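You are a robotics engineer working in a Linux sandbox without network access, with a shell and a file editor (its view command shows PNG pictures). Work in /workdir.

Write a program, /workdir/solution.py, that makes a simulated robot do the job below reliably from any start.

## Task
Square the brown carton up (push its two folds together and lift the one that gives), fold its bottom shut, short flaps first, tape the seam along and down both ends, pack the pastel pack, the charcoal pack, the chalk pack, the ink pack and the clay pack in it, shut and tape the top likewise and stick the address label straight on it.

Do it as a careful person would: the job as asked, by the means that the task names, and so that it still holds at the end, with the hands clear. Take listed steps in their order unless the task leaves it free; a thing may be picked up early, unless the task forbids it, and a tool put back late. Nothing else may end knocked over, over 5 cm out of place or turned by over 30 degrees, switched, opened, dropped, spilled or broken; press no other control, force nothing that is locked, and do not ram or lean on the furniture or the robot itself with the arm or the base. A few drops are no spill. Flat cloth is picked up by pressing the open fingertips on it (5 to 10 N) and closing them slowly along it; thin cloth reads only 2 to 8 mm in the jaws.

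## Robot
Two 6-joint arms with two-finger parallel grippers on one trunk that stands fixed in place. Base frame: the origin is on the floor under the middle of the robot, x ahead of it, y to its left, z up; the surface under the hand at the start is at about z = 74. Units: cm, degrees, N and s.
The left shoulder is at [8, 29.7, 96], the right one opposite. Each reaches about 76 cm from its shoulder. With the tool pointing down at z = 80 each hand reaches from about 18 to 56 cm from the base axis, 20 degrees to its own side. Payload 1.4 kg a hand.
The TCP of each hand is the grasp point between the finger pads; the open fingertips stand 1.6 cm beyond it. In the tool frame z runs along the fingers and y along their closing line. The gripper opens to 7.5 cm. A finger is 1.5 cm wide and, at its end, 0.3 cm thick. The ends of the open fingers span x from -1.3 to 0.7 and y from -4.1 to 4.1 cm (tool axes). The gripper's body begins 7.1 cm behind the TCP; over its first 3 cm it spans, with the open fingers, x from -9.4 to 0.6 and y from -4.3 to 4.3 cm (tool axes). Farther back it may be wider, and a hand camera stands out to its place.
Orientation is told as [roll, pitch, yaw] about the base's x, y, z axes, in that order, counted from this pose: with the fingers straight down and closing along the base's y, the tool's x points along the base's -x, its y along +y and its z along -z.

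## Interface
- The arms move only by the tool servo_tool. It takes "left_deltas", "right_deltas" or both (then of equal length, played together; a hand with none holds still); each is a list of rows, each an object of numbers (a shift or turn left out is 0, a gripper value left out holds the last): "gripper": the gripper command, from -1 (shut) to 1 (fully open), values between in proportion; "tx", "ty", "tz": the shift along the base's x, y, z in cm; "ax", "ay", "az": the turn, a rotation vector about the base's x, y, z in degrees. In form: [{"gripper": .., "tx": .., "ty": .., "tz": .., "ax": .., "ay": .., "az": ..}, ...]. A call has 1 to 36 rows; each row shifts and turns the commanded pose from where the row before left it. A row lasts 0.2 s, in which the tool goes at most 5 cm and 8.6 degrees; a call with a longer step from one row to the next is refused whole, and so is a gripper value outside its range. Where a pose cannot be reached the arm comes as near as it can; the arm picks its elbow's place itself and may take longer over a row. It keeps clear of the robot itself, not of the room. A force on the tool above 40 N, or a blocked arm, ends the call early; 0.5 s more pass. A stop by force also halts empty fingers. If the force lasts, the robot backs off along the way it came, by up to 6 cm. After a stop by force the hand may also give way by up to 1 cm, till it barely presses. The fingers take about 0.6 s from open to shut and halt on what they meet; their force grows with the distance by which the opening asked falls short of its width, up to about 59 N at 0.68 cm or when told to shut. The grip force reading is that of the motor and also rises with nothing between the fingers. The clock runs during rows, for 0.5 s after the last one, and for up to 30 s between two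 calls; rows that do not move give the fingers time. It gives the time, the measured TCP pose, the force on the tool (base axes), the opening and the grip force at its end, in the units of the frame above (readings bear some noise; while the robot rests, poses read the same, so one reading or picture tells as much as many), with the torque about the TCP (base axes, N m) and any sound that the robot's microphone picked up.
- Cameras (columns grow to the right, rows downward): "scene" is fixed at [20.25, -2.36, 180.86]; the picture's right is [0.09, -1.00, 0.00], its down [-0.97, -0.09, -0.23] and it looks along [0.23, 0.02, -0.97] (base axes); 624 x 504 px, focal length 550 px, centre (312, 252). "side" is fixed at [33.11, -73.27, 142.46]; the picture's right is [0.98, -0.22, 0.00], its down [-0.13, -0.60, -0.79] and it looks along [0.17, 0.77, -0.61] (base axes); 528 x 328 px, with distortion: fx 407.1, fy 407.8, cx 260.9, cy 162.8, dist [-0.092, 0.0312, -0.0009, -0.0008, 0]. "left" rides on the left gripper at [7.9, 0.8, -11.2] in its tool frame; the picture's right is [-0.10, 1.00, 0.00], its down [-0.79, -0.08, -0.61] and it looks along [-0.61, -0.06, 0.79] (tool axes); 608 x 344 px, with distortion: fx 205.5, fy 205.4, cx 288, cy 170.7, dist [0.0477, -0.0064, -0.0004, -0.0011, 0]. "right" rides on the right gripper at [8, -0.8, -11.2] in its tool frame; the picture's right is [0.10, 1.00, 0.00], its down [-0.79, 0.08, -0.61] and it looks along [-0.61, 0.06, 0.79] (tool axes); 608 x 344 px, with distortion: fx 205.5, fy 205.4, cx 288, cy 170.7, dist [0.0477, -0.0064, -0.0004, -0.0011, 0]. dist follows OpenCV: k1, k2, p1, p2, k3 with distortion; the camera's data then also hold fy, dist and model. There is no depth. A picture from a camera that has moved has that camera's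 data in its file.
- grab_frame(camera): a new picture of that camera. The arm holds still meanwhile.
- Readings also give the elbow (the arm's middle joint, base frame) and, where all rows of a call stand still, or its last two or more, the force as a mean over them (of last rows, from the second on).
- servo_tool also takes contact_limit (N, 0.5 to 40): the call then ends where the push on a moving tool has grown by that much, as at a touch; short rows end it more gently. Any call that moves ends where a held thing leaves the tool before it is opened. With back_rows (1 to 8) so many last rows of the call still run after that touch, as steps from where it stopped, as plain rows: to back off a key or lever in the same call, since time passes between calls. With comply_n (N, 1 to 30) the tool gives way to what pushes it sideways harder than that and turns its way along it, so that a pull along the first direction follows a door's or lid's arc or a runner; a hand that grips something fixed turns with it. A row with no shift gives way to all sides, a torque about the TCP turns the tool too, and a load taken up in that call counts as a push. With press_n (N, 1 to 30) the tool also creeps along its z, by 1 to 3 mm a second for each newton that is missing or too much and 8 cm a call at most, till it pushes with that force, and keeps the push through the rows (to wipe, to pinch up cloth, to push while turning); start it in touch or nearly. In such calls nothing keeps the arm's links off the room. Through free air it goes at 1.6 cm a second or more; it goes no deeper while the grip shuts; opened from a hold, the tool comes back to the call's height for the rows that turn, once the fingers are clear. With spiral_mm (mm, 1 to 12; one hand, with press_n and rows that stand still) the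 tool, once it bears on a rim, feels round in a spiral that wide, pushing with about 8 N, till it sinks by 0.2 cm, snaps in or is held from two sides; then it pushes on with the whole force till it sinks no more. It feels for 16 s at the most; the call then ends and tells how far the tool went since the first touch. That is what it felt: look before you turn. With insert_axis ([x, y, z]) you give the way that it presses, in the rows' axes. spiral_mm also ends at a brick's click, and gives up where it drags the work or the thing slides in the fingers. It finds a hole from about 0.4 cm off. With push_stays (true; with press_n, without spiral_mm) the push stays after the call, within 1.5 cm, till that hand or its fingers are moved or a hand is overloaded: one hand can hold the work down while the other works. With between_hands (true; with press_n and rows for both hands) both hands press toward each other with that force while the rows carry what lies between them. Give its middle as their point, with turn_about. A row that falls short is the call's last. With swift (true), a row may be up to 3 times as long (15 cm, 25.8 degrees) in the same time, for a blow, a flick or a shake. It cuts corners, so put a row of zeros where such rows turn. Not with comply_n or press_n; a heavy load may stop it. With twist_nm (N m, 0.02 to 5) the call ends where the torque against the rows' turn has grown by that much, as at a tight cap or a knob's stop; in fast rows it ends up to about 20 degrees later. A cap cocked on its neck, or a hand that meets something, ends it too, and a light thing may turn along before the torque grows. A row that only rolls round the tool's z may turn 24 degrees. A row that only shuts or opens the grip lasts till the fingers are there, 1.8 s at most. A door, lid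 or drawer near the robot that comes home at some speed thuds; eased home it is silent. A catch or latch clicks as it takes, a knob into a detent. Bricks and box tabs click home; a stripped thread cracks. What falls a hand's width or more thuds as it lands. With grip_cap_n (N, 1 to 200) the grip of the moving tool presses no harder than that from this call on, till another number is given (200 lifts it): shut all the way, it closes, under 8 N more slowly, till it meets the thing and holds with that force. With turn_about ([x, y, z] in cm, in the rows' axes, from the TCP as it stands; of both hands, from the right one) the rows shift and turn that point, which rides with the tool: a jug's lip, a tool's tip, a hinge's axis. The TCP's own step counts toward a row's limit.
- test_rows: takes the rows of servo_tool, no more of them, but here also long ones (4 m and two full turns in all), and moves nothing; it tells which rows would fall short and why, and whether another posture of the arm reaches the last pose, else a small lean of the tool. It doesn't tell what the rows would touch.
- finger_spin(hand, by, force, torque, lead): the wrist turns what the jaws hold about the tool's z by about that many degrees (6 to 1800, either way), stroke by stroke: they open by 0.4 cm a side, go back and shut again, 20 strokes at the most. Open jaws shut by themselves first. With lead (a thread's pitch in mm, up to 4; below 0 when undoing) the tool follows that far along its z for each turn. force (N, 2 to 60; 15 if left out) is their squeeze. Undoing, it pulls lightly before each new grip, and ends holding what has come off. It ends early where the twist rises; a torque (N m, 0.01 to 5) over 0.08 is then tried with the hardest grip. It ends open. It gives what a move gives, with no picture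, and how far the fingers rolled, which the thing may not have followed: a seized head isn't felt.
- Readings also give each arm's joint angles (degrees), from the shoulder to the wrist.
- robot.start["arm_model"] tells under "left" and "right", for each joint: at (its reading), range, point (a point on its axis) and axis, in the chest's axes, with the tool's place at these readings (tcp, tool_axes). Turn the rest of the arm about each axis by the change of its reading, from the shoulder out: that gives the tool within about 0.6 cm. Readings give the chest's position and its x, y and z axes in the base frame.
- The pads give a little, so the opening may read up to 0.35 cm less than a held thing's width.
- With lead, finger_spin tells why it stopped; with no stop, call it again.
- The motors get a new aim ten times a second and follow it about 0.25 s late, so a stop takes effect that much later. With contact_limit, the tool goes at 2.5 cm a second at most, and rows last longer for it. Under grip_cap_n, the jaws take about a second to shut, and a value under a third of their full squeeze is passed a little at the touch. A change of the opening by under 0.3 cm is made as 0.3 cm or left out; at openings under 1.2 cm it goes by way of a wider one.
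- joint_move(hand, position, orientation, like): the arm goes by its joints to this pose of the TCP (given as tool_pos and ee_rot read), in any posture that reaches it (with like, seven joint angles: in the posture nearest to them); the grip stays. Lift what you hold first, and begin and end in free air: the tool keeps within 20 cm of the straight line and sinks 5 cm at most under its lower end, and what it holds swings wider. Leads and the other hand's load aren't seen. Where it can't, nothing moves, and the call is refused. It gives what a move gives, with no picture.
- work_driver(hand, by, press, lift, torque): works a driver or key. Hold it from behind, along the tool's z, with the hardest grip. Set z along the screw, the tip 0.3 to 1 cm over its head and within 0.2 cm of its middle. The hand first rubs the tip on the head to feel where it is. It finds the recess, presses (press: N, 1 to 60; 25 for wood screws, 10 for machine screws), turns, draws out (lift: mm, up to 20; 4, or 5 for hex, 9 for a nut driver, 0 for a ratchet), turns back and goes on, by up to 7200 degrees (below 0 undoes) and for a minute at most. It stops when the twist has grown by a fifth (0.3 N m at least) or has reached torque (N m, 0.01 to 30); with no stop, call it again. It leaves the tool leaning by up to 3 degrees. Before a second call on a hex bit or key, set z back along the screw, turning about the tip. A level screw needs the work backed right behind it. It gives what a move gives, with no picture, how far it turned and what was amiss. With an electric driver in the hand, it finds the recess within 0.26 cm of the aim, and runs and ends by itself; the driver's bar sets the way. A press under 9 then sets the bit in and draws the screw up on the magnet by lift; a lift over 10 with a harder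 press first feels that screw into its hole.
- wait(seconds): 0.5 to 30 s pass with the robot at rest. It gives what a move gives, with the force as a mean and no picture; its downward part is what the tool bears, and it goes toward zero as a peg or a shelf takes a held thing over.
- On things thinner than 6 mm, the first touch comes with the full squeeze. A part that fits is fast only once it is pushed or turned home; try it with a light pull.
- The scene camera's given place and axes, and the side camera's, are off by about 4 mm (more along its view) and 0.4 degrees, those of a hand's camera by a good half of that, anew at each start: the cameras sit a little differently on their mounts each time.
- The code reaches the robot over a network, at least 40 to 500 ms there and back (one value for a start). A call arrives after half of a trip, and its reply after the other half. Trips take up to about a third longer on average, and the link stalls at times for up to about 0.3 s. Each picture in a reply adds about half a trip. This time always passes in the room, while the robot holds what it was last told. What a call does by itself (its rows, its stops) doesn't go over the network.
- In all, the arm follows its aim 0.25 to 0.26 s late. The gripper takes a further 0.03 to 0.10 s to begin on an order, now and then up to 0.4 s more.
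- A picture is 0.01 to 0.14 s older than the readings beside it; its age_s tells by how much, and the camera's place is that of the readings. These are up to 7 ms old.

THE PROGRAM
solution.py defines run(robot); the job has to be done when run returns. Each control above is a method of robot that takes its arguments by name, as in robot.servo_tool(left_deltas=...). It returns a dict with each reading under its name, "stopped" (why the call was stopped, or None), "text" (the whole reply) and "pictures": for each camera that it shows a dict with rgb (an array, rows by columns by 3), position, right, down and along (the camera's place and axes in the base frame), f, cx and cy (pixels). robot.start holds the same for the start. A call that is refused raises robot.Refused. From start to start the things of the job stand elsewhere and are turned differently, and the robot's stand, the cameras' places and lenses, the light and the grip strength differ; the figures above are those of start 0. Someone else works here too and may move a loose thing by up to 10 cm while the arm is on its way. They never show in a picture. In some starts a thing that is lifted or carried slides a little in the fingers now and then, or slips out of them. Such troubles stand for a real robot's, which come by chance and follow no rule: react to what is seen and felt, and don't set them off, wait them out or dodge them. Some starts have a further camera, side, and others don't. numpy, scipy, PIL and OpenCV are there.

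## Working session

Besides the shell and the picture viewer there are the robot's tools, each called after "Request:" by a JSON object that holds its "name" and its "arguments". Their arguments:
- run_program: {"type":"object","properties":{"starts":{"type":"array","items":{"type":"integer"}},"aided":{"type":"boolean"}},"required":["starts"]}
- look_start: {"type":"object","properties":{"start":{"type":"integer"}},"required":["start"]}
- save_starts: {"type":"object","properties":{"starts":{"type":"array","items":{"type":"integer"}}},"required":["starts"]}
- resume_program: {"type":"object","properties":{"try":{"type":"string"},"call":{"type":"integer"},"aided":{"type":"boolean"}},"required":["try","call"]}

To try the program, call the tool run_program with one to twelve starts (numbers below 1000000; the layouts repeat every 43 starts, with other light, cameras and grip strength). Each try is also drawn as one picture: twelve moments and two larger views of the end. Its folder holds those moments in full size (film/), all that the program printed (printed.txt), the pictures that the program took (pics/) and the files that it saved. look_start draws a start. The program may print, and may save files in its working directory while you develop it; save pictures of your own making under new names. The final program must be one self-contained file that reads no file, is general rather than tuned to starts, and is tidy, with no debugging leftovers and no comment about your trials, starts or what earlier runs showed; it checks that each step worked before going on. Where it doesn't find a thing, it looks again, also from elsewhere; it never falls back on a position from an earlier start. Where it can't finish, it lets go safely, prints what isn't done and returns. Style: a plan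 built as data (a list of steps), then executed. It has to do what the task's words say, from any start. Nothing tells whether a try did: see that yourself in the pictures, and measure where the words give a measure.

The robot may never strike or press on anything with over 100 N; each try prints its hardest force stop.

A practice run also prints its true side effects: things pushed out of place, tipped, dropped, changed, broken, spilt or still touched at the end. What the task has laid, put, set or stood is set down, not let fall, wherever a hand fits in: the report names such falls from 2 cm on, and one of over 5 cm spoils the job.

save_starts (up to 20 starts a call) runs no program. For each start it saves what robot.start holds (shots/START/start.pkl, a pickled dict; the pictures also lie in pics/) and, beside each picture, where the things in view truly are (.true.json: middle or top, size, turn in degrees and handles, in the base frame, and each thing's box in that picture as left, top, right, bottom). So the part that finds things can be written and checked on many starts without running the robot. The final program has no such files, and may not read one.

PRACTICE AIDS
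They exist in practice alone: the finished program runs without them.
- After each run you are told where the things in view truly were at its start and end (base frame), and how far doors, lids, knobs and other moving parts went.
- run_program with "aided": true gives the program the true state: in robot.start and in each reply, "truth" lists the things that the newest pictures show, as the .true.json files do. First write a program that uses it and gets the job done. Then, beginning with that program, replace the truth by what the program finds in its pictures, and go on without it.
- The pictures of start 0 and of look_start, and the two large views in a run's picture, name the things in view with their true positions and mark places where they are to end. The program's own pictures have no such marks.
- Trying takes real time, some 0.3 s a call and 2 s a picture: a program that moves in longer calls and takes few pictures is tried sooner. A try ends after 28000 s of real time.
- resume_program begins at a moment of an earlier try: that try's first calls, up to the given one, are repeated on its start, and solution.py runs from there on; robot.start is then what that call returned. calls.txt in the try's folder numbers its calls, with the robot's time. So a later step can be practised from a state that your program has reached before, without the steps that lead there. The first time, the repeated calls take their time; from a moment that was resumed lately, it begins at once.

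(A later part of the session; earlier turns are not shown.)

```bash
cd /workdir; cat parts/p2_sight.py parts/p3_things.py
```

```text
# ---------------------------------------------------------------- pictures

# Hues as (log red/green, log blue/green), counted from the blue mat's.
HUES = {
    "mat": [(0, 0), (0.08, -0.03), (-0.06, 0.04)],
    "grey": [(0.24, -0.17), (0.32, -0.25)],
    "brown": [(0.48, -0.48), (0.56, -0.58)],
    "orange": [(0.7, -0.72), (0.82, -0.95), (0.92, -1.3)],
    "yellow": [(0.42, -0.9), (0.5, -1.3)],
    "red": [(0.72, -0.3), (1.0, -0.34), (1.35, -0.5)],
    "green": [(0.05, -0.42), (-0.15, -0.56), (-0.35, -0.72)],
    "blue": [(0.1, 0.17), (0, 0.3), (-0.12, 0.45)],
}
COLOURS = list(HUES) + ["dark", "white", "hidden"]
HIDDEN = COLOURS.index("hidden")
MAT_TONE = vec(-0.25, 0.16, 4.7)
CORNERS = np.array([(x, y, z) for x in (-1, 1) for y in (-1, 1) for z in (-1, 1)])


def colour_map(rgb):
    """For each pixel, its place in COLOURS."""
    log = np.log(cv2.GaussianBlur(rgb.astype(np.float32), (0, 0), 0.6) + 4)
    tone = np.stack([log[..., 0] - log[..., 1], log[..., 2] - log[..., 1], log.mean(-1)], -1)
    mat = (norm(tone[..., :2] - MAT_TONE[:2]) < 0.2) & (tone[..., 2] > 3.8)
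    tone -= np.median(tone[mat], 0) if mat.sum() > 3000 else MAT_TONE
    colours = np.argmin([np.min([np.hypot(tone[..., 0] - a, tone[..., 1] - b) for a, b in hues], 0) for hues in HUES.values()], 0)
    mat = (norm(tone[..., :2]) < 0.1).astype(np.float32)
    light = tone[..., 2] - cv2.blur(mat * tone[..., 2], (51, 51)) / (cv2.blur(mat, (51, 51)) + 0.02)
    grey = colours == COLOURS.index("grey")
    colours[grey & (light < -0.3)] = COLOURS.index("dark")
    colours[grey & (light > 0.3)] = COLOURS.index("white")
    return colours.astype(np.uint8)


def corners(solid):
    centre, rotation, half = solid
    return centre + (CORNERS * half) @ rotation.T


def hand_parts(pose, width):
    """The fingers and the gripper's body as convex sets of points."""
    finger = np.array([(x, y, z) for z, wide, thick in ((1.8, 1.2, 0.5), (-4.5, 7, 2.4), (-7.1, 9, 2.4))
                       for x in (0.9, -wide) for y in (width / 2 - 0.15, width / 2 + thick)])
    body = corners(block((-4.4, 0, -8.6), (5.2, 5.5, 1.7)))
    return [pose[0] + part @ pose[1].T for part in (finger, finger * (1, -1, 1), body)]


class View:
    """A picture sorted into colours, with the robot's own arms blanked."""

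    def __init__(self, picture, rig=None, correction=UNMOVED):
        rotation = Rotation.from_matrix(np.array([picture[name] for name in ("right", "down", "along")]).T).as_matrix()
        self.origin, self.axes = compose(correction, (vec(*picture["position"]), rotation))
        self.focal = vec(picture["f"], picture.get("fy", picture["f"]))
        self.centre = vec(picture["cx"], picture["cy"])
        self.rgb = picture["rgb"]
        if "dist" in picture:
            matrix = np.array([(self.focal[0], 0, self.centre[0]), (0, self.focal[1], self.centre[1]), (0, 0, 1)])
            self.rgb = cv2.undistort(self.rgb, matrix, vec(*picture["dist"]))
        self.colours = colour_map(self.rgb)
        hidden = (self.rgb.max(-1) == 0).astype(np.uint8) if "dist" in picture else np.zeros_like(self.colours)
        for hand in SIDE if rig else ():
            pose = rig.pose(hand)
            hidden |= self.outline(hand_parts(pose, rig.width(hand)))
            if norm(pose[0] - self.origin) > 15:
                centres, radii = arm_balls(hand, inverse(hand, *pose)[0], hand_balls(0)[-4:])
                for pixel, depth, radius in zip(self.project(centres), self.depth(centres), radii + 1):
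                    if depth > radius:
                        cv2.circle(hidden, tuple(pixel.astype(int).tolist()), int(self.focal[0] * radius / depth), 1, -1)
        self.colours[hidden > 0] = HIDDEN

    def depth(self, points):
        return (points - self.origin) @ self.axes[:, 2]

    def project(self, points):
        local = (points - self.origin) @ self.axes
        return self.centre + self.focal * np.clip(local[..., :2] / np.maximum(local[..., 2:], 0.5), -20, 20)

    def on_level(self, pixels, z):
        """Where the sight lines of pixels meet a height."""
        rays = np.concatenate([(pixels - self.centre) / self.focal, np.ones_like(pixels[..., :1])], -1) @ self.axes.T
        return self.origin + rays * (z - self.origin[2]) / np.minimum(rays[..., 2:], -1e-3)

    def weights(self, other=0.0, **weights):
        return np.array([weights.get(name, 0 if name == "hidden" else other) for name in COLOURS], np.float32)[self.colours]

    def colour_at(self, points):
        pixels = self.project(points).round().astype(int)
        inside = ((pixels >= 0) & (pixels < self.colours.shape[::-1])).all(-1)
        pixels = pixels * inside[..., None]
        return np.array(COLOURS)[np.where(inside, self.colours[pixels[..., 1], pixels[..., 0]], HIDDEN)]

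    def outline(self, parts):
        """The pixels that convex sets of points cover."""
        mask = np.zeros_like(self.colours)
        for part in parts:
            if self.depth(part).max() > 1:
                cv2.fillConvexPoly(mask, cv2.convexHull((self.project(part) * 16).round().astype(np.int32)), 1, shift=4)
        return mask

    def blank(self, *solids):
        self.colours[self.outline([corners(solid) for solid in solids]) > 0] = HIDDEN

    def share(self, parts, *colours):
        """The part of an outline's visible pixels that has one of these colours, and their number."""
        seen = self.colours[(self.outline(parts) > 0) & (self.colours != HIDDEN)]
        return np.isin(seen, [COLOURS.index(name) for name in colours]).sum() / max(len(seen), 1), len(seen)

    def patches(self, z, least, *colours):
        """The points, at a height, of each patch of these colours that covers so many square cm; largest first."""
        mask = np.isin(self.colours, [COLOURS.index(name) for name in colours]).astype(np.uint8)
        mask = cv2.morphologyEx(cv2.morphologyEx(mask, cv2.MORPH_OPEN, np.ones((2, 2))), cv2.MORPH_CLOSE, np.ones((3, 3)))
        count, labels, stats, _ = cv2.connectedComponentsWithStats(mask)
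        found = []
        for label in 1 + np.flatnonzero(stats[1:, 4] > 12):
            points = self.on_level(np.argwhere(labels == label)[:, ::-1].astype(float), z)
            area = np.sum(self.depth(points) ** 3) / self.focal.prod() / (self.origin[2] - z)
            if area > least:
                found.append((area, points))
        return [points for _, points in sorted(found, key=lambda item: -item[0])]

    def spots(self, z, apart, *colours):
        """The thickest spots of these colours, at a height and so far apart."""
        mask = np.isin(self.colours, [COLOURS.index(name) for name in colours]).astype(np.uint8)
        thickness = cv2.distanceTransform(cv2.morphologyEx(mask, cv2.MORPH_CLOSE, np.ones((2, 2))), cv2.DIST_L2, 5)
        rows, columns = np.nonzero((thickness >= cv2.dilate(thickness, np.ones((7, 7)))) & (thickness > 1.5))
        points = self.on_level(np.stack([columns, rows], -1).astype(float), z)
        sizes, found = thickness[rows, columns] * self.depth(points) / self.focal[0], []
        for i in np.argsort(-sizes):
            if 0.45 < sizes[i] < 5 and all(norm(points[i, :2] - other) > apart for other in found):
                found.append(points[i, :2])
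        return found

    def fit(self, layers, starts, steps, doubt=lambda values: 0):
        """The values with which a shape best covers its colours.

        Each layer is a function from values to convex parts, with a weight for each pixel.
        """
        def cost(values):
            return doubt(values) - sum(cv2.sumElems(cv2.copyTo(weights, self.outline(shape(values))))[0] for shape, weights in layers)

        def refine(values, scale):
            simplex = values + scale * np.vstack([np.zeros(len(steps)), np.diag(steps)])
            return minimize(cost, values, method="Nelder-Mead", options=dict(initial_simplex=simplex, xatol=0.1 * scale, fatol=1e9)).x

        best = min((refine(values, 1) for values in sorted((vec(*start) for start in starts), key=cost)[:4]), key=cost)
        return refine(refine(best, 0.5), 0.25)

# ---------------------------------------------------------------- the things; a place is (x, y, yaw)

PACKS = {"pastel": ("orange", vec(8.5, 5.6, 2.4)), "charcoal": ("dark", vec(10, 4, 2.2)),
         "chalk": ("green", vec(8.2, 5.2, 2.8)), "ink": ("blue", vec(6.2, 4.2, 4)), "clay": ("red", vec(7, 4.5, 2.4))}
LABEL, LABEL_Z = vec(11.4, 7.6, 0), 81.5
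GUN_Z, ROLL, ROLLER, GUN_WEIGHT_AT = 76.9, vec(13, 2.6, 0), vec(23.5, -3.5, 0), vec(11, 1, 0)
HALF_LONG, HALF_SHORT, FLAP = 11.2, 7.7, 7.5
FLAPS = ("left", "right", "near", "far")
BOTTOM_UP, UPRIGHT, LID = 91.3, 84.3, 0.55  # the heights of the upper short flaps' creases, and of the shut lid over them


def on(place, local, z=0):
    """Points given in a place's own axes, their heights counted from z."""
    return vec(place[0], place[1], z) + np.asarray(local) @ turn(Z, place[2]).T


def standing(place, size, floor=TABLE):
    return block((place[0], place[1], floor + size[2] / 2), vec(*size) / 2, turn(Z, place[2]))


def disc(centre, radius, low, high):
    return np.array([centre + vec(radius * cos(a), radius * sin(a), z) for a in range(0, 360, 20) for z in (low, high)])


def flat_panels(place):
    panels = ((7.5, 22, 25.3, 0.2), (-11, 15, 24.5, 0.4), (11, 15, 24.5, 0.8), (-7.5, 22, 25.3, 1.1))
    return [block(on(place, (s, 0, up), TABLE), (long / 2, wide / 2, 0.18), turn(Z, place[2])) for s, long, wide, up in panels]


def flat_shape(place):
    return [corners(panel) for panel in flat_panels(place)]


def gun_handle(place):
    return [on(place, corners(block((0.3, 0, 0), (6.3, 1.15, 1.5))), GUN_Z), on(place, disc(ROLL, 3.6, 2.7, 2.8), GUN_Z)]


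def gun_roll(place):
    return [on(place, disc(ROLL, 5.3, -2.4, 2.4), GUN_Z)]


def label_shape(place, z=LABEL_Z):
    return [corners(standing(place, LABEL, z))]


def middle(points):
    return points[:, :2].mean(0)


def find_flat(view, near=None):
    """The place of the flat carton; its yaw runs along its length, to the left."""
    weights = view.weights(brown=1, mat=-1)
    spots = [near[:2]] if near is not None else [middle(p) for p in view.patches(TABLE, 60, "brown") if middle(p)[0] < 70]
    starts = [(x + dx, y + dy, yaw) for x, y in spots[:3] for dx in (-4, 0, 4) for dy in (-4, 0, 4) for yaw in range(50, 131, 10)]
    if starts:
        place = view.fit([(flat_shape, weights)], starts, (2, 2, 5))
        if view.share(flat_shape(place), "brown")[0] > 0.85:
            return place
    return None


def axes(place):
    """The ways along the carton to its left end, and across it away from the robot."""
    return turn(Z, place[2]) @ X, turn(Z, place[2]) @ -Y


def tube_shape(place):
    """The walls of the squared carton that lies on a long side; a fourth value is the angle at its corners."""
    along, across = axes(place)
    foot = [at_height(place, TABLE) + side * HALF_LONG * along for side in (-1, 1)]
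    ring = foot + [point + 2 * HALF_SHORT * (sin(place[3]) * Z + cos(place[3]) * along) for point in foot[::-1]]
    return [np.array([point + end * across for point in (ring[i - 1], ring[i]) for end in (-12.4, 12.4)]) for i in range(4)]


def carton_shape(place, crease, flaps):
    """The standing carton with its flaps folded by these angles; a fourth value is the angle at its corners."""
    a, b = turn(Z, place[2] + (90 - place[3]) / 2) @ X * HALF_LONG, turn(Z, place[2] + (90 + place[3]) / 2) @ X * HALF_SHORT
    parts, floor = [], []
    for out, edge, angle in zip((a, -a, b, -b), (b, b, a, a), (flaps[name] for name in FLAPS)):
        rim = at_height(place, crease + 0.2) + out + np.array([edge, -edge])
        inward = -unit(out - edge * (out @ edge) / (edge @ edge))
        floor.append(rim - (crease + 0.2 - TABLE) * Z)
        parts += [np.vstack([rim, floor[-1]]), np.vstack([rim, rim + FLAP * (cos(angle) * Z + sin(angle) * inward)])]
    return parts + [np.vstack(floor)] * (crease == UPRIGHT)


def find_brown(view, shape, near, slack=4):
    """The place and corner angle with which a shape of the carton fits the picture."""
    weights = view.weights(brown=1, orange=0.5, mat=-1)
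    expected, scale = np.r_[near[:3], 90], vec(1, 1, 4, slack)
    far = [middle(patch) for patch in view.patches(TABLE + 10, 80, "brown", "orange") if norm(middle(patch) - near[:2]) < 25]
    for starts in ([expected + (x, y, yaw, 0) for x in (-2, 0, 2) for y in (-2, 0, 2) for yaw in (-10, 0, 10)],
                   [(x, y, near[2] + yaw, 90) for x, y in far[:2] for yaw in range(-90, 90, 15)]):
        if starts:
            place = view.fit([(shape, weights)], starts, (1, 1, 4, 4), lambda values: 4 * np.abs((values - expected) / scale).sum())
            bare, count = view.share(shape(place), "mat")
            brown = view.share(shape(place), "brown", "orange")[0]
            if bare < 0.06 and brown > 0.55 and count > 0.35 * view.outline(shape(place)).sum():
                return place
    return None


def find_pack(view, name, likely, floor=TABLE):
    """The place of a pack that lies flat at a height, at a spot that is likely."""
    colour, size = PACKS[name]

    def shape(place, grown=0):
        return [corners(standing(place, size + (grown, grown, 0), floor))]

    def band(place):
        return [on(place, size * [(x, y, 1) for x in (0.14, 0.42) for y in (-0.46, 0.46)], floor)]

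    body = view.weights(-1, **{"grey": 0.3, "white": 0.3, "brown": -0.7, colour: 1})
    layers = [(shape, 1.3 * body), (lambda place: shape(place, 1.6), -0.3 * body), (band, view.weights(white=0.7, **{colour: -0.7}))]
    best, best_mark = None, 0.55
    for x, y in [spot for spot in view.spots(floor + size[2], 4, colour) if likely(spot)][:8]:
        starts = [(x + d * cos(yaw), y + d * sin(yaw), yaw) for yaw in range(0, 360, 20) for d in (0, 1.5, 3)]
        place = view.fit(layers, starts, (1, 1, 8))
        (own, count), (wide, wide_count) = (view.share(shape(place, grown), colour, "white", "grey") for grown in (0, 2.4))
        spill = (wide * wide_count - own * count) / max(wide_count - count, 1)
        mark = min(own, 3 * view.share(shape(place), colour)[0], 0.2 + view.share(band(place), "white", "grey")[0],
                   1.3 * count / max(view.outline(shape(place)).sum(), 1)) - 0.6 * max(spill - 0.25, 0)
        if mark > best_mark:
            best, best_mark = place, mark
    return best


def find_gun(view, near=None):
    """The place of the tape gun's handle; its yaw points to the nose."""
    layers = [(gun_handle, view.weights(-1, red=1)), (gun_roll, view.weights(-1, red=0.5, orange=1, yellow=0.5, brown=0.4))]
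    spots = [middle(patch) for patch in view.patches(GUN_Z + 2, 8, "red")]
    starts = [(*(spot - turn(Z, yaw)[:2] @ part), yaw) for spot in spots for part in (0 * ROLL, ROLL) for yaw in range(-180, 180, 15)]
    starts = starts if near is None else [near] + [start for start in starts if norm(near[:2] - start[:2]) < 14]
    if starts:
        place = view.fit(layers, starts, (1, 1, 5))
        (red, count), (roll, _) = view.share(gun_handle(place)[:1], "red"), view.share(gun_roll(place), "red", "orange", "brown")
        if red > 0.7 and roll > 0.7 and count > 0.4 * view.outline(gun_handle(place)[:1]).sum() > 0:
            return place
    return None


def find_label(view, z=LABEL_Z, near=None):
    """The place of the address label; its yaw runs along its length."""
    weights = view.weights(-1, white=1, grey=-0.2, dark=-0.5)
    best, best_mark = None, 0.45
    for patch in view.patches(z, 25, "white"):
        x, y = middle(patch)
        if np.ptp(patch, axis=0).max() > 20 or (norm(near[:2] - (x, y)) > 14 if near is not None else not (45 < x < 95 and -45 < y < 5)):
            continue
        place = view.fit([(lambda p: label_shape(p, z), weights)], [(x, y, yaw) for yaw in range(-90, 90, 10)], (1, 1, 5))
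        rim = on(place, [(x, y, 0) for x in range(-2, 7) for y in (-4.8, 4.8)], z)
        mark = view.share(label_shape(place, z), "white", "grey")[0] - np.mean(view.colour_at(rim) == "white")
        if mark > best_mark:
            best, best_mark = vec(place[0], place[1], wrap(place[2], 180)), mark
    return best


def find_room(view):
    """The table's front edge, and solids for the wall, the board and the cloth."""
    patches = view.patches(TABLE, 40, "mat")
    if not patches:
        raise Failed("the table is not in view")
    mat = np.vstack([patch for patch in patches if abs(middle(patch)[1] - 5) < 50 and 15 < middle(patch)[0] < 95])
    front, left = np.percentile(mat[:, 0], 0.3), np.percentile(mat[:, 1], 99.8)
    lines = np.arange(0, 31, 3)
    ends = np.array([np.max(mat[abs(mat[:, 1] - y) < 1, 0], initial=55) for y in lines])
    slope = np.median([(ends[j] - ends[i]) / (lines[j] - lines[i]) for j in range(len(lines)) for i in range(j)])
    board = (np.median(ends - slope * lines), 0, -np.degrees(np.arctan(np.clip(slope, -0.3, 0.3))))
    right = max([y for y in range(-20, 0) if view.colour_at(on(board, (3.5, y, 0), TABLE)) == "mat"], default=-20)
    solids = {"wall": block((50, max(left, 40) + 6, 110), (90, 5, 60)),
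              "board": block(on(board, (5, right + 30, 95)), (5, 30, 21), turn(Z, board[2]))}
    cloth = [patch for patch in view.patches(TABLE + 2, 25, "yellow") if middle(patch)[1] < -30]
    low, high = np.percentile(cloth[0], (0.5, 99.5), axis=0) if cloth else (vec(35, -70, 76), vec(65, -42, 76))
    solids["cloth"] = block((low + high) / 2, (high - low) / 2 + (0, 0, 3))
    return front, solids


def around(place, distance):
    return lambda spot: norm(spot - place[:2]) < distance
```

```bash
cd /workdir; cat parts/p4_job.py parts/p5_square.py
```

```text
# ---------------------------------------------------------------- looking round

TIP = vec(0, 0, 1.6)
PARKED = {"left": (vec(11, 11, 99), turn(Z, -80) @ DOWN), "right": (vec(11, -47, 99), turn(Z, -80) @ DOWN)}
ASIDE = (vec(30, 28, 97), turn(Z, -40) @ DOWN)
# Joint angles, the same for both arms: high ones to search from, and unlike ones that show how far the joints are off.
LOOKOUTS = np.array([(0, 0, 82, 86, 90, 0), (25, 12, 72, 84, 90, -5), (15, -18, 100, 84, 90, 35)])
POSTURES = np.array([(-7, 41, 75, 75, 38, 0), (8, 17, 103, 34, 62, 67), (43, 24, 84, 55, 72, 89), (55, 25, 92, 68, 117, 41),
                     (20, 7, 117, 46, 91, 37), (34, -4, 134, 25, 113, -20), (29, 12, 112, 65, 95, -75), (21, 31, 77, 61, 91, -35)])
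LASTING_ERRORS, PASSING_ERRORS = vec(1.5, 1.5, 1.5, 2.5, 2.5, 2.5, 1.2, 1.2, 0.8), vec(0.25, 0.25, 0.25, 0.6, 0.6, 0.5, 0.1, 0.1, 0.1)


def leaning(towards, lean, roll=0):
    """Tool axes with the fingers leant from straight down towards a heading; unrolled, the camera is underneath."""
    return turn(Z, towards) @ turn(Y, -lean) @ DOWN @ turn(Z, roll)


def margin(hand, *poses):
    return inverse(hand, *stacked(poses))[1].min()


def footprint(place, size, z=TABLE + 1):
    """Points that cover a thing's outline at a height."""
    return on(place, [(x * size[0], y * size[1], 0) for x in np.linspace(-0.5, 0.5, 5) for y in (-0.5, 0, 0.5)], z)


class Job(Rig):
    """The robot with what it knows of the things."""

    def __init__(self, robot):
        super().__init__(robot)
        self.front, self.work, self.pack_taken_at, self.places = None, None, None, {}
        self.crease, self.flaps, self.grasp, self.anchors = BOTTOM_UP, dict.fromkeys(FLAPS, 0), None, set()
        self.solids["wall"] = block((50, 47, 110), (90, 5, 60))
        self.solids["things"] = block((60, 0, TABLE), (45, 70, 8))

    def picture(self, camera):
        return self.call("grab_frame", camera=camera)["pictures"][camera]

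    def view(self, camera="scene"):
        picture = self.picture(camera)
        return View(picture, self, compose(self.pose(camera), undo(self.read_pose(camera))) if camera in SIDE else UNMOVED)

    def views(self, name):
        """Looks at a thing: first as the arms are, then with them out of the way, then from elsewhere."""
        yield self.view()
        self.park(*[hand for hand in SIDE if not self.held[hand]])
        yield self.view()
        if "side" in self.robot.start["pictures"]:
            yield self.view("side")
        hand = "right" if name in ("gun", "label") else "left"
        for q in LOOKOUTS:
            if not self.held[hand] and self.clearance(hand, q) > 2:
                self.travel(hand, forward(hand, q)[:2], hold=2)
                yield self.view(hand)

    def park(self, *hands):
        for hand in hands:
            if norm(self.aim[hand][0] - PARKED[hand][0]) > 3:
                self.travel(hand, PARKED[hand])

    def room(self, hand, poses, width=0, ignore=()):
        """The least joint margin and the least gap of an arm at these poses."""
        q, margins = inverse(hand, *stacked(poses))
        return margins.min(), self.clearance(hand, q, width, ignore, other=False).min() if margins.min() > 0 else 0

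    def gap(self, points, *ignore):
        return min(block_distance(solid, points).min() for name, solid in self.solids.items() if not name.startswith(("table", *ignore)))

    def note(self, name, place):
        """Keeps a thing's place, and its bulk as something to keep clear of."""
        self.places[name] = place
        if name in PACKS:
            self.solids[name] = standing(place, PACKS[name][1])
        elif name == "flat":
            self.solids["carton"] = standing(place, (37.5, 25, 1.2))
        elif name == "tube":
            self.solids["carton"] = standing(place, (23.5, 25, 15.8))
        elif name == "carton":
            self.solids["carton"] = standing(place, (22.8, 15.8, self.crease + LID - TABLE + FLAP * cos(min(self.flaps.values()))))
        elif name == "label":
            self.solids["feeder"] = standing((*on(place, (2.6, 0, 0))[:2], place[2]), (12, 12, LABEL_Z - TABLE))
        elif name == "gun":
            self.solids["gun handle"] = standing((*on(place, (1, 0, 0))[:2], place[2]), (14, 2.4, 4.5))
            for yaw in (0, 60, 120):
                self.solids[f"gun roll {yaw}"] = standing((*on(place, ROLL)[:2], yaw), (9.8, 5.6, 5.6))
            self.solids["gun nose"] = standing((*on(place, (21, -2, 0))[:2], place[2]), (7.5, 5.5, 5.8))

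    def forget(self, name):
        self.solids = {key: solid for key, solid in self.solids.items() if not key.startswith(name)}

    def on_table(self, spot):
        return self.front < spot[0] < self.front + 55 and -25 < spot[1] < 55 and all(
            block_distance(self.solids[name], at_height(spot, TABLE + 2)) > -1 for name in ("wall", "board", "carton") if name in self.solids)

    def seek(self, view, name):
        """Looks for a thing in one picture, and notes it. Tells whether it was seen."""
        if name in PACKS:
            view.blank(*[(centre, rotation, half + 0.8) for key, (centre, rotation, half) in self.solids.items() if key.startswith(("feeder", "gun"))])
            place = find_pack(view, name, self.on_table)
        elif name == "tube":
            place = find_brown(view, tube_shape, self.places[name], 0.5)
        elif name == "carton":
            place = find_brown(view, lambda values: carton_shape(values, self.crease, self.flaps), self.places[name])
        elif name == "label":
            place = find_label(view)
        else:
            place = {"flat": find_flat, "gun": find_gun}[name](view, self.places.get(name))
        dbg(self, "seek", name, place)
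        if place is not None:
            self.note(name, place)
        return place is not None

    def find(self, name):
        if not any(self.seek(view, name) for view in self.views(name)):
            raise Failed(f"the {name} is nowhere to be seen")
        return self.places[name]

    def seek_near(self, name):
        """Looks at a pack with the left hand's camera, else from elsewhere. Tells how far it is from where it was."""
        known = self.places[name]
        place = find_pack(self.view("left"), name, around(known, 15))
        dbg(self, "seek near", name, place)
        if place is None:
            self.find(name)
            return np.inf
        self.note(name, place)
        return norm((place - known)[:2])

    def moved(self, name, by=1.5):
        """Looks again as the arms are, and tells whether a thing is no longer where it was."""
        known = self.places[name]
        return self.seek(self.view(), name) and max(norm((self.places[name] - known)[:2]), abs(self.places[name][2] - known[2]) / 5) > by


class Sighting:
    """A hand camera's picture, which tells how far the outlines of things on the mat lie from where they should."""

    def __init__(self, hand, pose, view):
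        self.hand, self.view, self.q = hand, view, inverse(hand, *pose)[0]
        self.mount = compose(undo(pose), (view.origin, view.axes))
        mat, hidden = (view.colours == COLOURS.index("mat")).astype(np.uint8), view.colours == HIDDEN
        mat = cv2.morphologyEx(cv2.morphologyEx(mat, cv2.MORPH_OPEN, np.ones((3, 3))), cv2.MORPH_CLOSE, np.ones((3, 3)))
        hidden[[0, -1]] = hidden[:, [0, -1]] = True
        mat = mat[tuple(distance_transform_edt(hidden, return_indices=True)[1])] > 0
        self.inside = cv2.GaussianBlur(np.where(mat, distance_transform_edt(mat) - 0.5, 0.5 - distance_transform_edt(~mat)), (0, 0), 1)
        self.free = distance_transform_edt(~hidden)

    def sample(self, image, points, errors):
        """A picture's values at points, for an arm with these errors."""
        self.view.origin, self.view.axes = compose(truly(self.hand, self.q, errors), self.mount)
        return map_coordinates(image, self.view.project(points).T[::-1], order=1, mode="nearest")

    def misses(self, solids, errors):
        """How far inside the mat the solids' outlines lie, in pixels, and how that grows with each error."""
        parts = [corners(solid) for solid in solids]
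        points = np.vstack([np.linspace(part[i], part[i ^ bit], int(norm(part[i] - part[i ^ bit]) / 1.2) + 2)[1:-1]
                            for part in parts for i in range(8) for bit in (1, 2, 4) if i & bit])
        points = points[(self.sample(self.free, points, errors) > 3) & (self.view.depth(points) > 3)]
        points = points[self.sample(cv2.distanceTransform(self.view.outline(parts), cv2.DIST_L2, 3), points, errors) < 1.1]
        slopes = [self.sample(self.inside, points, errors + step) - self.sample(self.inside, points, errors - step) for step in np.eye(9) / 10]
        return self.sample(self.inside, points, errors), 5 * np.array(slopes).T


def fit_errors(sightings, flat, packs):
    """How far an arm's joints and place are off, and the share of the outlines that then fits.

    Each posture has errors of its own besides, from play and sag.
    """
    spread = np.r_[LASTING_ERRORS, np.tile(PASSING_ERRORS, len(sightings))]
    values, pick = np.zeros(len(spread)), np.eye(len(spread)).reshape(-1, 9, len(spread))
    for scale in np.geomspace(12, 1, 16):
        normal, pull, fitting = np.diag(spread ** -2), -values / spread ** 2, []
        for each, mix in zip(sightings, pick[0] + pick[1:]):
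            misses, slopes = each.misses(flat + packs * int(scale < 6), mix @ values)
            weighted = (slopes @ mix).T / (1 + (misses / scale) ** 2) ** 2 / (2 * scale) ** 2
            normal, pull = normal + weighted @ slopes @ mix, pull - weighted @ misses
            fitting += list(abs(misses) < 2)
        values += np.linalg.solve(normal, pull)
    return values[:9], sum(fitting) / max(len(fitting), 200)


def calibrate(job, hand):
    """Looks at the things in several postures, and so learns where a hand truly is."""
    sightings = []
    for q in POSTURES:
        job.travel(hand, forward(hand, q)[:2], width=0, hold=2)
        picture = job.picture(hand)
        sightings.append(Sighting(hand, job.read_pose(hand), View(picture, job)))
    job.park(hand)
    errors, fitting = fit_errors(sightings, flat_panels(job.places["flat"]), [job.solids[name] for name in PACKS])
    dbg(job, "errors", errors, 100 * fitting)
    if job.moved("flat", 0.8) or fitting < 0.35:
        raise Failed(f"the {hand} hand's pictures do not agree with the scene camera's")
    job.errors[hand] = errors
    job.aim[hand] = job.corrected(hand, job.asked[hand])


def choose_work_place(job):
    """The spot where the carton can turn freely, in good reach and with room for the gun's nose at its right end."""
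    def cost(spot):
        outline = np.vstack([footprint((*spot, yaw), (22.8, 15.8)) for yaw in (90, 120, TAPING_YAW)])
        nose = on((*spot, TAPING_YAW), [(s, 0, 5) for s in (-14, -17)], TABLE)
        return (norm((spot - (40.5, 0)) * (1, 0.7)) + 4 * max(0, job.front + 9.5 - spot[0])
                + 4 * max(0, 2 - job.gap(outline, "carton", "mount", "gun", *PACKS)) + 4 * max(0, 3 - job.gap(nose, "carton", "gun", *PACKS)))

    return min((vec(x, y) for x in np.arange(39, 44, 0.5) for y in np.arange(-2, 2.6, 0.5)), key=cost)


def survey(job):
    """Finds the room and all the things."""
    job.park(*SIDE)
    view = job.view()
    job.front, solids = find_room(view)
    job.solids.update(solids)
    for name in [name for name in ("flat", "label", "gun", *PACKS) if not job.seek(view, name)]:
        job.find(name)
    job.forget("things")
    job.places["gun home"], job.work = job.places["gun"], choose_work_place(job)
    dbg(job, "work", job.work, job.front)


# ---------------------------------------------------------------- squaring the carton and standing it up

JAWS, PITCH = 3.5, 15
SHUT_TIP, OUTER_TIP = vec(-0.3, 0, 1.6), vec(-0.3, JAWS / 2, 1.6)
FOLDING_YAW, TAPING_YAW = 105, 153


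def fold_axes(hand, yaw, lean, pitch=0):
    """Tool axes for a fold. A hand that would lean towards the robot is pitched forward, to spare its wrist."""
    pitch = max(pitch, max(88 - yaw, 0) * max(lean - 30, 0) / 22)
    return turn(Z, yaw - 90) @ turn(X, -lean * SIDE[hand]) @ turn(Y, -pitch) @ DOWN


def notch(angle):
    """Where a corner of this angle lies between the half open fingers."""
    return vec(-0.3, 0, 1.6 - JAWS / 2 * cos(angle / 2) / sin(angle / 2))


def beside_folds(place, aside, up):
    along, across = axes(place)
    middle = at_height(place, TABLE + up) + aside * across
    return {hand: placing(SHUT_TIP, middle + 20 * side * along, fold_axes(hand, place[2], 32 * (side > 0))) for hand, side in SIDE.items()}


def reach_folds(job):
    """Sets the shut fingertips on the table beside the two folds. Tells how far from their middle they are."""
    def mark(aside):
        rooms = [job.room(hand, [pose, shifted(pose, 4 * Z)], 0, ("table", "carton"))
                 for hand, pose in beside_folds(job.places["flat"], aside, 0).items()]
        return sum(min(joints, 10) / 3 + 2 * min(gap, 1.2) for joints, gap in rooms) - 0.15 * abs(aside)

    for _ in range(3):
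        aside = max(np.arange(-3.5, 3.6, 0.5), key=mark)
        for hand, pose in beside_folds(job.places["flat"], aside, 7).items():
            job.travel(hand, pose, width=0, hold=1)
        if not job.moved("flat"):
            break
    for up, speed in ((2, 1.2), (-0.6, 0.3)):
        job.follow({hand: [shifted(pose, job.aim[hand][0] - job.pose(hand)[0])]
                    for hand, pose in beside_folds(job.places["flat"], aside, up).items()}, speed, hold=1)
    dbg(job, "touch", aside, mark(aside), [job.spot(hand, SHUT_TIP) for hand in SIDE], job.force("left"), job.force("right"))
    if max(job.spot(hand, SHUT_TIP)[2] for hand in SIDE) > TABLE + 1.5:
        raise Failed("a fingertip found no room beside its fold")
    return aside


class Folds:
    """Pushes the flat carton's folds together between a fingertip of each hand."""

    def __init__(self, job, spot):
        self.job, self.spots, self.yaw = job, {"left": spot, "right": SHUT_TIP}, job.places["flat"][2]
        self.along = axes(job.places["flat"])[0]
        self.left = self.tip("left")
        self.right = at_height(self.left - 37.4 * self.along, self.tip("right")[2] + 0.1)

    def tip(self, hand):
        return self.job.spot(hand, self.spots[hand])

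    def squeeze(self, force, lean, tilt=0, down=0):
        """Pushes with the left fold lifted to a tilt, and tells how far apart the fingertips are."""
        left = self.left - 37 * (1 - cos(tilt)) * self.along + 37 * sin(tilt) * Z
        push = force * unit(self.right - left)
        self.job.follow({"left": [bearing("left", self.spots["left"], left, fold_axes("left", self.yaw, lean), push - down * Z)],
                         "right": [self.pusher(-push)]}, speed=1, spin=3, hold=1)
        return norm(self.tip("left") - self.tip("right"))

    def pusher(self, force):
        return bearing("right", SHUT_TIP, self.right, fold_axes("right", self.yaw, 0), force - Z)

    def buckle(self, lean, down):
        """Pushes ever harder while lifting the left fold. Tells whether it gave."""
        self.job.line("right", self.pusher(3 * self.along), speed=1, hold=1)
        gaps = [self.squeeze(7, lean, down=down)]
        dbg(self.job, "height", self.tip("left")[2] - self.left[2])
        self.left, self.right = self.tip("left"), self.tip("right")
        for force in range(8, 27, 3):
            gaps.append(self.squeeze(force, lean + 25, 18))
            if gaps[-1] < max(gaps) - 1:
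                break
        dbg(self.job, "gaps", force, vec(*gaps), "truth")
        return 1 < max(gaps) - gaps[-1] < 3.5

    def lay_down(self, lean):
        self.squeeze(5, lean + 25, 18)
        self.left, self.right = self.left - 2 * self.along, self.right - 2 * self.along
        self.squeeze(4, lean, 1)
        self.left, self.right = self.left + 1.2 * self.along + 0.3 * Z, self.right - 0.8 * self.along
        self.squeeze(0, lean, 1)


def raise_tip(job, height):
    level = job.pose("left")[0][2] + height
    for _ in range(10):
        if level - job.pose("left")[0][2] > 0.07:
            job.shift("left", Z * min(level - job.pose("left")[0][2] + 0.15, 0.5), hold=1)


def loosen(job, height):
    """Makes the creases give for the first time: a fingertip at this height has to meet the left fold at its very hinge."""
    raise_tip(job, height)
    folds = Folds(job, SHUT_TIP)
    gave = folds.buckle(32, 0 if height else 2)
    folds.lay_down(32)
    return gave


def straddle_fold(job, floor):
    """Brings the left hand's half open fingers over the left fold, the outer one just over the table."""
    tip, yaw = job.spot("left", SHUT_TIP), job.places["flat"][2]
    over, down = (placing(OUTER_TIP, at_height(tip, floor + up), fold_axes("left", yaw, 15)) for up in (3, 0.2))
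    job.line("left", shifted(job.aim["left"], 3 * Z), over, width=JAWS, hold=2)
    job.line("left", shifted(down, job.aim["left"][0] - job.pose("left")[0]), speed=0.5, hold=1)
    job.settle("left", down[0], 0.15)
    dbg(job, "straddled", job.spot("left", OUTER_TIP)[2] - floor, "truth")


def wall_way(yaw, angle):
    return cos(angle) * axes((0, 0, yaw))[0] + sin(angle) * Z


def lying_spot(job):
    return vec(min(job.work[0], job.front + 22.5), job.work[1], TABLE)


def on_corner(foot, yaw, angle, seat, push=None):
    """The left hand's aim with the lifted fold between its fingers, and its force; the right fold is at the foot."""
    corner = foot + 15.3 * wall_way(yaw, 0) + 22.2 * wall_way(yaw, angle)
    force = min(12, 0.15 * norm(foot - corner) / sin(angle)) * unit(foot - corner) if push is None else push * wall_way(yaw, angle + 90)
    force, share = force - seat * wall_way(yaw, angle), min(1, (angle - 35) / 45)
    rotation = fold_axes("left", yaw, min(60, 90 - angle / 2), PITCH * share)
    return bearing("left", (1 - share) * OUTER_TIP + share * notch(angle), corner, rotation, force), force


def open_up(job, aside):
    """Opens the buckled carton while sliding it to the work place. Tells where its right fold then is."""
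    start, first = at_height(job.spot("right", SHUT_TIP), TABLE + 0.6), job.places["flat"][2]
    end = lying_spot(job) + vec(aside, -4, 0.6)
    for angle, share, lean, seat, push in ((50, 0.2, 4, 1, None), (65, 0.6, 15, 1, None), (80, 1, 28, 1, None), (88, 1, 30, 3, 1.5)):
        foot, yaw = start + share * (end - start), first + share * (90 - first)
        aim, force = on_corner(foot, yaw, angle, seat, push)
        pusher = bearing("right", SHUT_TIP, foot, fold_axes("right", yaw, lean), (0.7 - force @ wall_way(yaw, 0)) * wall_way(yaw, 0) - 0.7 * Z)
        job.follow({"left": [aim], "right": [pusher]}, speed=1.5, spin=3)
        dbg(job, "opening", angle, job.spot("right", SHUT_TIP) - foot, "truth")
    foot = at_height(job.spot("right", SHUT_TIP), TABLE + 0.5)
    job.shift("right", 5 * Z - 6 * Y, speed=2)
    job.solids["carton"] = standing((foot[0] - aside, foot[1] + HALF_SHORT, 90), (16.5, 25, 22.8))
    job.park("right")
    return foot


def set_creases(job, foot):
    """Pushes the carton past square and onto a long side, and holds it there till its creases have set. It springs back to square."""
    def on_top(angle, force):
        point = foot + 15.3 * (sin(angle) * Z + (0.7 * cos(angle) - 0.7) * Y)
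        return bearing("left", OUTER_TIP, point, fold_axes("left", 90, 5 + angle / 2, PITCH), -force * Z)

    job.line("left", *[on_corner(foot, 90, angle, 3, 1.5)[0] for angle in (105, 120, 132)], speed=2, spin=4)
    dbg(job, "leant", job.spot("left", notch(132)) - foot, "truth")
    job.line("left", on_top(45, 6), speed=1.2, spin=4)
    job.wait(20)
    height = job.spot("left", OUTER_TIP)[2] - TABLE
    dbg(job, "bent", job.spot("left", OUTER_TIP) - foot, "truth")
    job.line("left", on_top(60, 2), on_top(75, 0), on_top(90, 0), shifted(on_top(90, 0), 5 * Z), speed=1.5, hold=2)
    job.note("tube", vec(lying_spot(job)[0], foot[1] - 2, 90))
    if abs(height - 11.3) > 2:
        raise Failed("the carton got away while its creases were bent")


def square(job):
    for height in (0, 0.3, 0.45):
        job.find("flat")
        aside = reach_folds(job)
        floor = job.spot("left", SHUT_TIP)[2]
        if loosen(job, height):
            straddle_fold(job, floor)
            folds = Folds(job, OUTER_TIP)
            if folds.buckle(15, 0):
                set_creases(job, open_up(job, aside))
                job.find("tube")
                return
            folds.lay_down(15)
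        job.follow({hand: [shifted(job.aim[hand], 7 * Z)] for hand in SIDE})
    raise Failed("neither fold gave")


def flap_pinch(centre, yaw, tipped, lead, depth=5):
    """The pose that holds the upper flap of the lying carton when that is tipped up by an angle."""
    body = turn(Z, yaw - 90) @ turn(Y, tipped)
    flap = body @ turn(Y, lead)
    return placing(TIP, centre + body @ vec(-4.7, 2.5, 7.5) - (FLAP - depth) * flap[:, 0], flap @ turn(Z, -48) @ frame(X, Y))


def stand_up(job):
    """Takes the carton by a bottom flap and stands it on its top flaps."""
    def entering(depth, lead, up):
        point, rotation = flap_pinch(centre, yaw, 0, 0, depth)
        return placing(TIP, point + rotation @ TIP + up * Z, turn(axes(place)[0], lead) @ rotation)

    job.park("right")
    for _ in range(3):
        place = job.places["tube"]
        centre, yaw = at_height(place, TABLE + HALF_SHORT + 0.1) + 2 * HALF_SHORT * cos(place[3]) * axes(place)[0], place[2]
        job.travel("left", entering(-3, 25, 2), width=OPEN, hold=1)
        if not job.moved("tube", 2):
            break
    job.line("left", entering(4.5, 20, 0.7), speed=1.5, hold=1)
    job.grip("left", 0, grip_cap_n=200)
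    dbg(job, "pinched", job.width("left"), "truth")
    if not 0.1 < job.width("left") < 1:
        raise Failed("the fingers missed the flap")
    path = []
    for tipped in range(10, 91, 8):
        share = np.interp(tipped, (16, 70), (0, 1))
        at = at_height(centre + share * (at_height(job.work, 0) - centre), TABLE + 2.5 + 12.5 * sin(tipped) + HALF_SHORT * cos(tipped))
        path.append(flap_pinch(at, yaw + share * (FOLDING_YAW - yaw), tipped, np.interp(tipped, (10, 45, 90), (15, 5, 10)), 4.5))
    job.line("left", *path, speed=2.5, spin=5, hold=2)
    dbg(job, "hung", "truth")
    stood = at_height(job.work, 86.4)
    job.line("left", flap_pinch(stood + 0.2 * Z, FOLDING_YAW, 90, 4, 4.5), flap_pinch(stood, FOLDING_YAW, 90, 0, 4.5), speed=1, spin=3, hold=1)
    job.grip("left", 3.75)
    job.line("left", flap_pinch(stood, FOLDING_YAW, 90, 0, -2.5), speed=2, hold=1)
    job.note("carton", vec(*job.work, FOLDING_YAW))
    job.find("carton")
```

```bash
cd /workdir; cat parts/p6_flaps.py
```

```text
# ---------------------------------------------------------------- the flaps

FACE = vec(0.4, 0, 1.6)


def other(hand):
    return "right" if hand == "left" else "left"


def short_grip(job, depth):
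    """The left hand's pose on the upright short flap at its end."""
    along, across = axes(job.places["carton"])
    rotation = frame(sin(28) * across - cos(28) * Z, -across)
    point = at_height(job.places["carton"], job.crease + 3) + HALF_LONG * along + 0.5 * across
    return backed(placing(TIP, point, rotation), (4.5 - depth) / cos(28))


def long_grip(job, depth):
    """The right hand's pose on the upright near long flap."""
    along, across = axes(job.places["carton"])
    lean = 44 - 1.3 * depth
    point = at_height(job.places["carton"], job.crease + 7.85 - depth) + (0.6 * depth - 9.7) * along - HALF_SHORT * across
    return placing(TIP, point, frame(sin(lean) * along - cos(lean) * Z, -along))


def hold_flap(job, hand, grip):
    """Holds the carton still by an upright flap."""
    if hand in job.anchors:
        return
    if not job.anchors:
        job.find("carton")
    for _ in range(3):
        job.travel(hand, grip(job, -2), width=5, hold=1)
        if job.anchors or not job.moved("carton"):
            break
    job.line(hand, shifted(grip(job, 4.5), job.aim[hand][0] - job.pose(hand)[0]), speed=2, hold=1)
    job.settle(hand, grip(job, 4.5)[0], 0.3, 1)
    job.grip(hand, 0, grip_cap_n=200)
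    dbg(job, "hold", hand, job.width(hand), "truth")
    if not 0.1 < job.width(hand) < 1:
        raise Failed("the fingers missed the flap")
    job.anchors.add(hand)


def leave_flap(job, hand, grip):
    if hand in job.anchors:
        job.grip(hand, 5)
        job.line(hand, grip(job, -2))
        job.anchors.remove(hand)


def along_crease(job, hand):
    """Tool axes with the fingers leant in from a hand's end of the carton, parallel to its long walls."""
    end = SIDE[hand] * axes(job.places["carton"])[0]
    return turn(end, -5 * (hand == "left")) @ frame(-sin(53) * end - cos(53) * Z, end)


class Bender:
    """Pushes a flap over with shut fingertips. It feels where they are, and adapts its push so that they do not slide."""

    # How far to bend, the first force, the angle by which the flap may run ahead, the fingertips' last distance from the
    # crease, and how far the wall gives way unfelt for each newton.
    WAYS = {"left": (153, 6, 6, 5.8, 0), "right": (153, 6, 6, 5.8, 0), "far": (70, 8.3, 0, 5.5, 0.15), "near": (72, 8.3, 0, 5.4, 0.06)}

    def __init__(self, job, name):
        self.job, self.name, self.short, self.hand = job, name, name in SIDE, {"far": "left", "near": "right"}.get(name, name)
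        self.until, self.force, self.lead, self.last_radius, self.give = self.WAYS[name]
        self.along, self.across = axes(job.places["carton"])
        self.end = SIDE[self.hand] * self.along
        self.out, self.edge = (self.end, self.across) if self.short else (SIDE[self.hand] * self.across, self.end)
        self.hinge = at_height(job.places["carton"], job.crease)
        self.hinge += HALF_LONG * self.out if self.short else HALF_SHORT * self.out + 0.8 * self.end + 0.35 * Z
        self.angle, self.farther, self.aside, self.drift = job.flaps[name], 0, 0, 0 * Z

    def flap(self, angle):
        return cos(angle) * Z - sin(angle) * self.out

    def crease(self, angle, force):
        return self.hinge + self.drift - self.give * force * cos(angle) * self.out

    def radius(self, angle):
        return np.interp(angle, (25, 70), (5.8, self.last_radius))

    def contact(self, angle):
        """The tool's axes, and the spot of it that touches."""
        if not self.short:
            return along_crease(self.job, self.hand), FACE
        lean, spin = np.interp(angle, (0, 60, 80, 100, 130, 160), (28, 34, 38, 40, 28, 12)), np.interp(angle, (15, 60), (0, 90))
        rotation = turn(self.along, -10) @ frame(-sin(lean) * self.end - cos(lean) * Z, sin(spin) * self.end - cos(spin) * self.across)
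        return rotation, vec(0.4 * sin(spin), 0, 1.6)

    def aim(self, angle, force=0, off=0, held_as=None):
        rotation, spot = self.contact(angle if held_as is None else held_as)
        point = self.crease(angle, force) + self.aside * self.edge
        point += (self.radius(angle) + self.farther) * self.flap(angle) - (0.3 + off) * self.flap(angle + 90)
        return bearing(self.hand, spot, point, rotation, force * self.flap(angle + 90))

    def feel(self, goal, force):
        """The flap's angle, and how far the fingertips are from the crease and from their place along it."""
        arm = self.job.spot(self.hand, self.contact(goal)[1]) + 0.3 * self.flap(goal + 90) - self.crease(goal, force)
        return goal + wrap(np.degrees(np.arctan2(-arm @ self.out, arm[2])) - goal), np.hypot(arm @ self.out, arm[2]), arm @ self.edge

    def bend(self, backing, drift):
        """Bends the flap step by step, and tells whether it got there.

        The other hand takes the push: backing gives its aim for a level force, and drift how far the carton has given way.
        """
        job, hand, force, before = self.job, self.hand, self.force, self.aim(self.angle, off=2.7)
        job.travel(hand, before, width=0, hold=1)
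        job.settle(hand, before[0], 0.3, 1)
        lag = (job.aim[hand][0] - before[0]) * self.short
        self.farther, self.aside = lag @ self.flap(self.angle), lag @ self.edge
        steps = [(self.angle, 0), (self.angle + 15, 0.6 * force), (self.angle + 23, force)]
        for _ in range(24):
            job.follow({hand: [self.aim(*step) for step in steps], other(hand): [backing(push * cos(angle)) for angle, push in steps]},
                       speed=1.2, spin=5)
            self.drift, goal = drift(), steps[-1][0]
            self.angle, reach, astray = self.feel(goal, force)
            dbg(job, self.name, round(goal), round(self.angle), reach, astray, force, self.farther, self.drift @ self.out, *["truth"] * (not self.short))
            if not 2.8 < reach < 7.7:
                break
            job.flaps[self.name] = max(job.flaps[self.name], 0.62 * self.angle - 3)
            if self.angle > self.until:
                return True
            force = np.clip(force + 0.12 * (goal + self.lead - self.angle), 3, 13)
            self.farther = np.clip(self.farther + 0.45 * (self.radius(self.angle) - reach), -1.2, 1.4)
            self.aside = np.clip(self.aside - 0.5 * astray, -1.5, 1.5) * self.short
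            steps = [(min(self.angle + 10, self.until + 5), force)]
        return False

    def bend_against_pinch(self):
        job, anchor = self.job, other(self.hand)
        rest, origin = job.aim[anchor], job.pose(anchor)[0]
        bent = self.bend(lambda push: pushing(anchor, rest, 0 * Z, 0.6 * push * self.out), lambda: (job.pose(anchor)[0] - origin) * (1, 1, 0))
        job.line(anchor, rest)
        return bent

    def finish(self, bent):
        """Holds the bent flap till its crease has set, a long one pressed flat, and lets it spring back."""
        job = self.job
        if not bent:
            here = job.pose(self.hand)
            job.line(self.hand, here, shifted(here, self.out + 3 * Z), shifted(here, self.out + 7 * Z), speed=2)
            raise Failed(f"the fingers slid off the {self.name} flap")
        if not self.short:
            job.line(self.hand, self.aim(90, 13), speed=1.2)
            bent = -2.5 < job.spot(self.hand, FACE)[2] - job.crease - LID < 1.5
            job.flaps[self.name] = 50
        job.wait(3 if self.short else 5)
        dbg(job, "bent", vec(*self.feel(self.angle, 0)), "truth")
        self.farther = self.aside = 0
        steps = [(at, off) for at, off in ((130, 0), (100, 0), (75, 1), (55, 2.5)) if at < self.angle] + [(30, 5)]
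        job.line(self.hand, *[self.aim(at, off=off, held_as=self.angle) for at, off in steps], speed=2)
        job.note("carton", job.places["carton"])
        if not bent:
            raise Failed(f"the {self.name} flap would not lie flat")


def fold(job, name):
    """Folds a flap while the other hand holds an upright one. A short flap is bent far in, and springs back to level."""
    hand = "right" if name == "right" else "left"
    hold_flap(job, other(hand), long_grip if hand == "left" else short_grip)
    leave_flap(job, hand, short_grip)
    bender = Bender(job, name)
    bender.finish(bender.bend_against_pinch())


def behind_wall(job, force=0, off=0, up=0):
    """The aim with which the left hand's shut fingers back the far wall at its crease."""
    along, across = axes(job.places["carton"])
    point = at_height(job.places["carton"], job.crease - 2 + up) + 0.8 * along + (HALF_SHORT + 1.4 + off) * across
    return bearing("left", FACE, point, along_crease(job, "left"), -force * (across + 0.25 * Z))


def fold_last(job):
    """Folds the near long flap while the left hand backs the far wall."""
    if not job.anchors:
        job.find("carton")
    for _ in range(3):
        job.travel("left", behind_wall(job, 0, 2.5, 4), width=0, hold=1)
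        if not job.moved("carton"):
            break
    job.line("left", behind_wall(job, 0, 2.5), hold=1, speed=1.5)
    job.settle("left", behind_wall(job, 0, 2.5)[0], 0.3, 1)
    job.line("left", behind_wall(job), behind_wall(job, 1.5), speed=1, hold=1)
    leave_flap(job, "right", long_grip)
    bender, origin = Bender(job, "near"), job.spot("left", FACE)
    bent = bender.bend(lambda push: behind_wall(job, 0.75 * push), lambda: (job.spot("left", FACE) - origin) @ bender.out * bender.out)
    job.line("left", behind_wall(job), behind_wall(job, 0, 3), behind_wall(job, 0, 3, 6))
    bender.finish(bent)


# ---------------------------------------------------------------- moving the carton between two fingertips

PIVOT_Z = 82.6


class Clamp:
    """Holds the carton with shut fingertips on the middles of its end walls, or of its sides.

    Fingers that lean by 42 degrees or less get a hold on the card; flatter ones reach farther, but slide.
    """

    def __init__(self, job, z, lean, roll, force, swing=10, sideways=False):
        self.job, self.z, self.lean, self.roll, self.force, self.swing, self.sideways = job, z, lean, roll, force, swing, sideways

    def axis(self, place, limit=(0, 180)):
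        return axes((0, 0, np.clip(place[2] - 90 * self.sideways, *limit)))[0]

    def pose(self, hand, place, off=0, up=0):
        side, half = SIDE[hand], HALF_SHORT if self.sideways else HALF_LONG
        facing = self.axis(place, vec(69, 111) + 11 * side)
        rotation = turn(facing, -self.swing) @ leaning(heading(-side * facing), self.lean, -self.roll * side)
        return placing(TIP, at_height(place, self.z + up) + (half + 0.5 + off) * side * self.axis(place), rotation)

    def reaches(self, *places):
        rooms = [self.job.room(hand, [self.pose(hand, place, off) for place in places for off in (0, 2.5)], 0, ("carton", *PACKS)) for hand in SIDE]
        return all(joints > 0 and gap > -0.5 for joints, gap in rooms)

    def carry(self, places, up=0, share=1, speed=1, spin=4, hold=1):
        self.job.follow({hand: [pushing(hand, self.pose(hand, place, 0, up), TIP, 0.45 * Z * (up > 1) - share * self.force * side * self.axis(place))
                                for place in places] for hand, side in SIDE.items()}, speed, spin, hold=hold)

    def take(self):
        job = self.job
        for _ in range(3):
            for hand in SIDE:
                job.travel(hand, self.pose(hand, job.places["carton"], 2.5), width=0, hold=1)
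            if not job.moved("carton"):
                break
        place = job.places["carton"][:3]
        for hand in SIDE:
            job.settle(hand, self.pose(hand, place, 2.5)[0], 0.25, 1)
        for share in (0, 1):
            self.carry([place], share=share, hold=share)
        return place

    def leave(self, place):
        self.job.follow({hand: [self.pose(hand, place, off, up) for off, up in ((0, 0), (2.5, 0), (3, 3))] for hand in SIDE}, speed=1.5)
        self.job.note("carton", place)


def choose_clamp(job, place, goal):
    """A hold that brings the carton to a goal, or else as far towards it as can be, and that place."""
    z, lean = job.crease - 2.5, np.interp(job.work[0], (41, 43.5), (50, 56))
    for share in (1, 0.6, 0.3):
        to = place + share * (goal - place)
        for swing in (10, 25, 40, -10):
            for fits, clamp in ((max(place[2], to[2]) < 120, Clamp(job, z, 42, 70, 6, swing)), (True, Clamp(job, z, lean, 10, 5, swing)),
                                (min(place[2], to[2]) > 120, Clamp(job, z, 42, 70, 6, swing, True))):
                if fits and clamp.reaches(place, to):
                    return clamp, to
    raise Failed("the carton is out of reach")


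def steer(job, yaw, slack=1):
    """Slides and turns the carton to the work place, unless it is near enough."""
    goal = vec(*job.work, yaw)
    for _ in range(5):
        place = job.find("carton")[:3]
        if norm((place - goal)[:2]) < 2.5 * slack and abs(place[2] - yaw) < 5 * slack ** 2:
            return
        clamp, to = choose_clamp(job, place, goal)
        clamp.carry(np.linspace(clamp.take(), to, 6)[1:], speed=1.2, hold=2)
        clamp.leave(to)
    raise Failed("the carton would not follow the fingers")


def turn_over(job):
    """Lifts the carton by its ends, below its middle, so that its shut end swings down."""
    steer(job, 90, 1.8)
    x, clamp = max(min(job.work[0], 40), job.front + 9), Clamp(job, PIVOT_Z, 42, 70, 7, 20)
    goal = vec(x - 1, max(job.work[1], 1.5 * (x - 40)), 90)
    clamp.carry(np.linspace(clamp.take(), goal, 4)[1:], hold=0)
    for clamp.swing, hold in ((20, 1), (-20, 3), (0, 1)):
        clamp.carry([goal], 7.4, spin=5, hold=hold)
    dbg(job, "hung", "truth")
    clamp.carry([goal], -0.3, speed=0.8)
    job.crease, job.flaps = UPRIGHT, dict.fromkeys(FLAPS, 0)
    clamp.leave(goal)
    job.find("carton")
```

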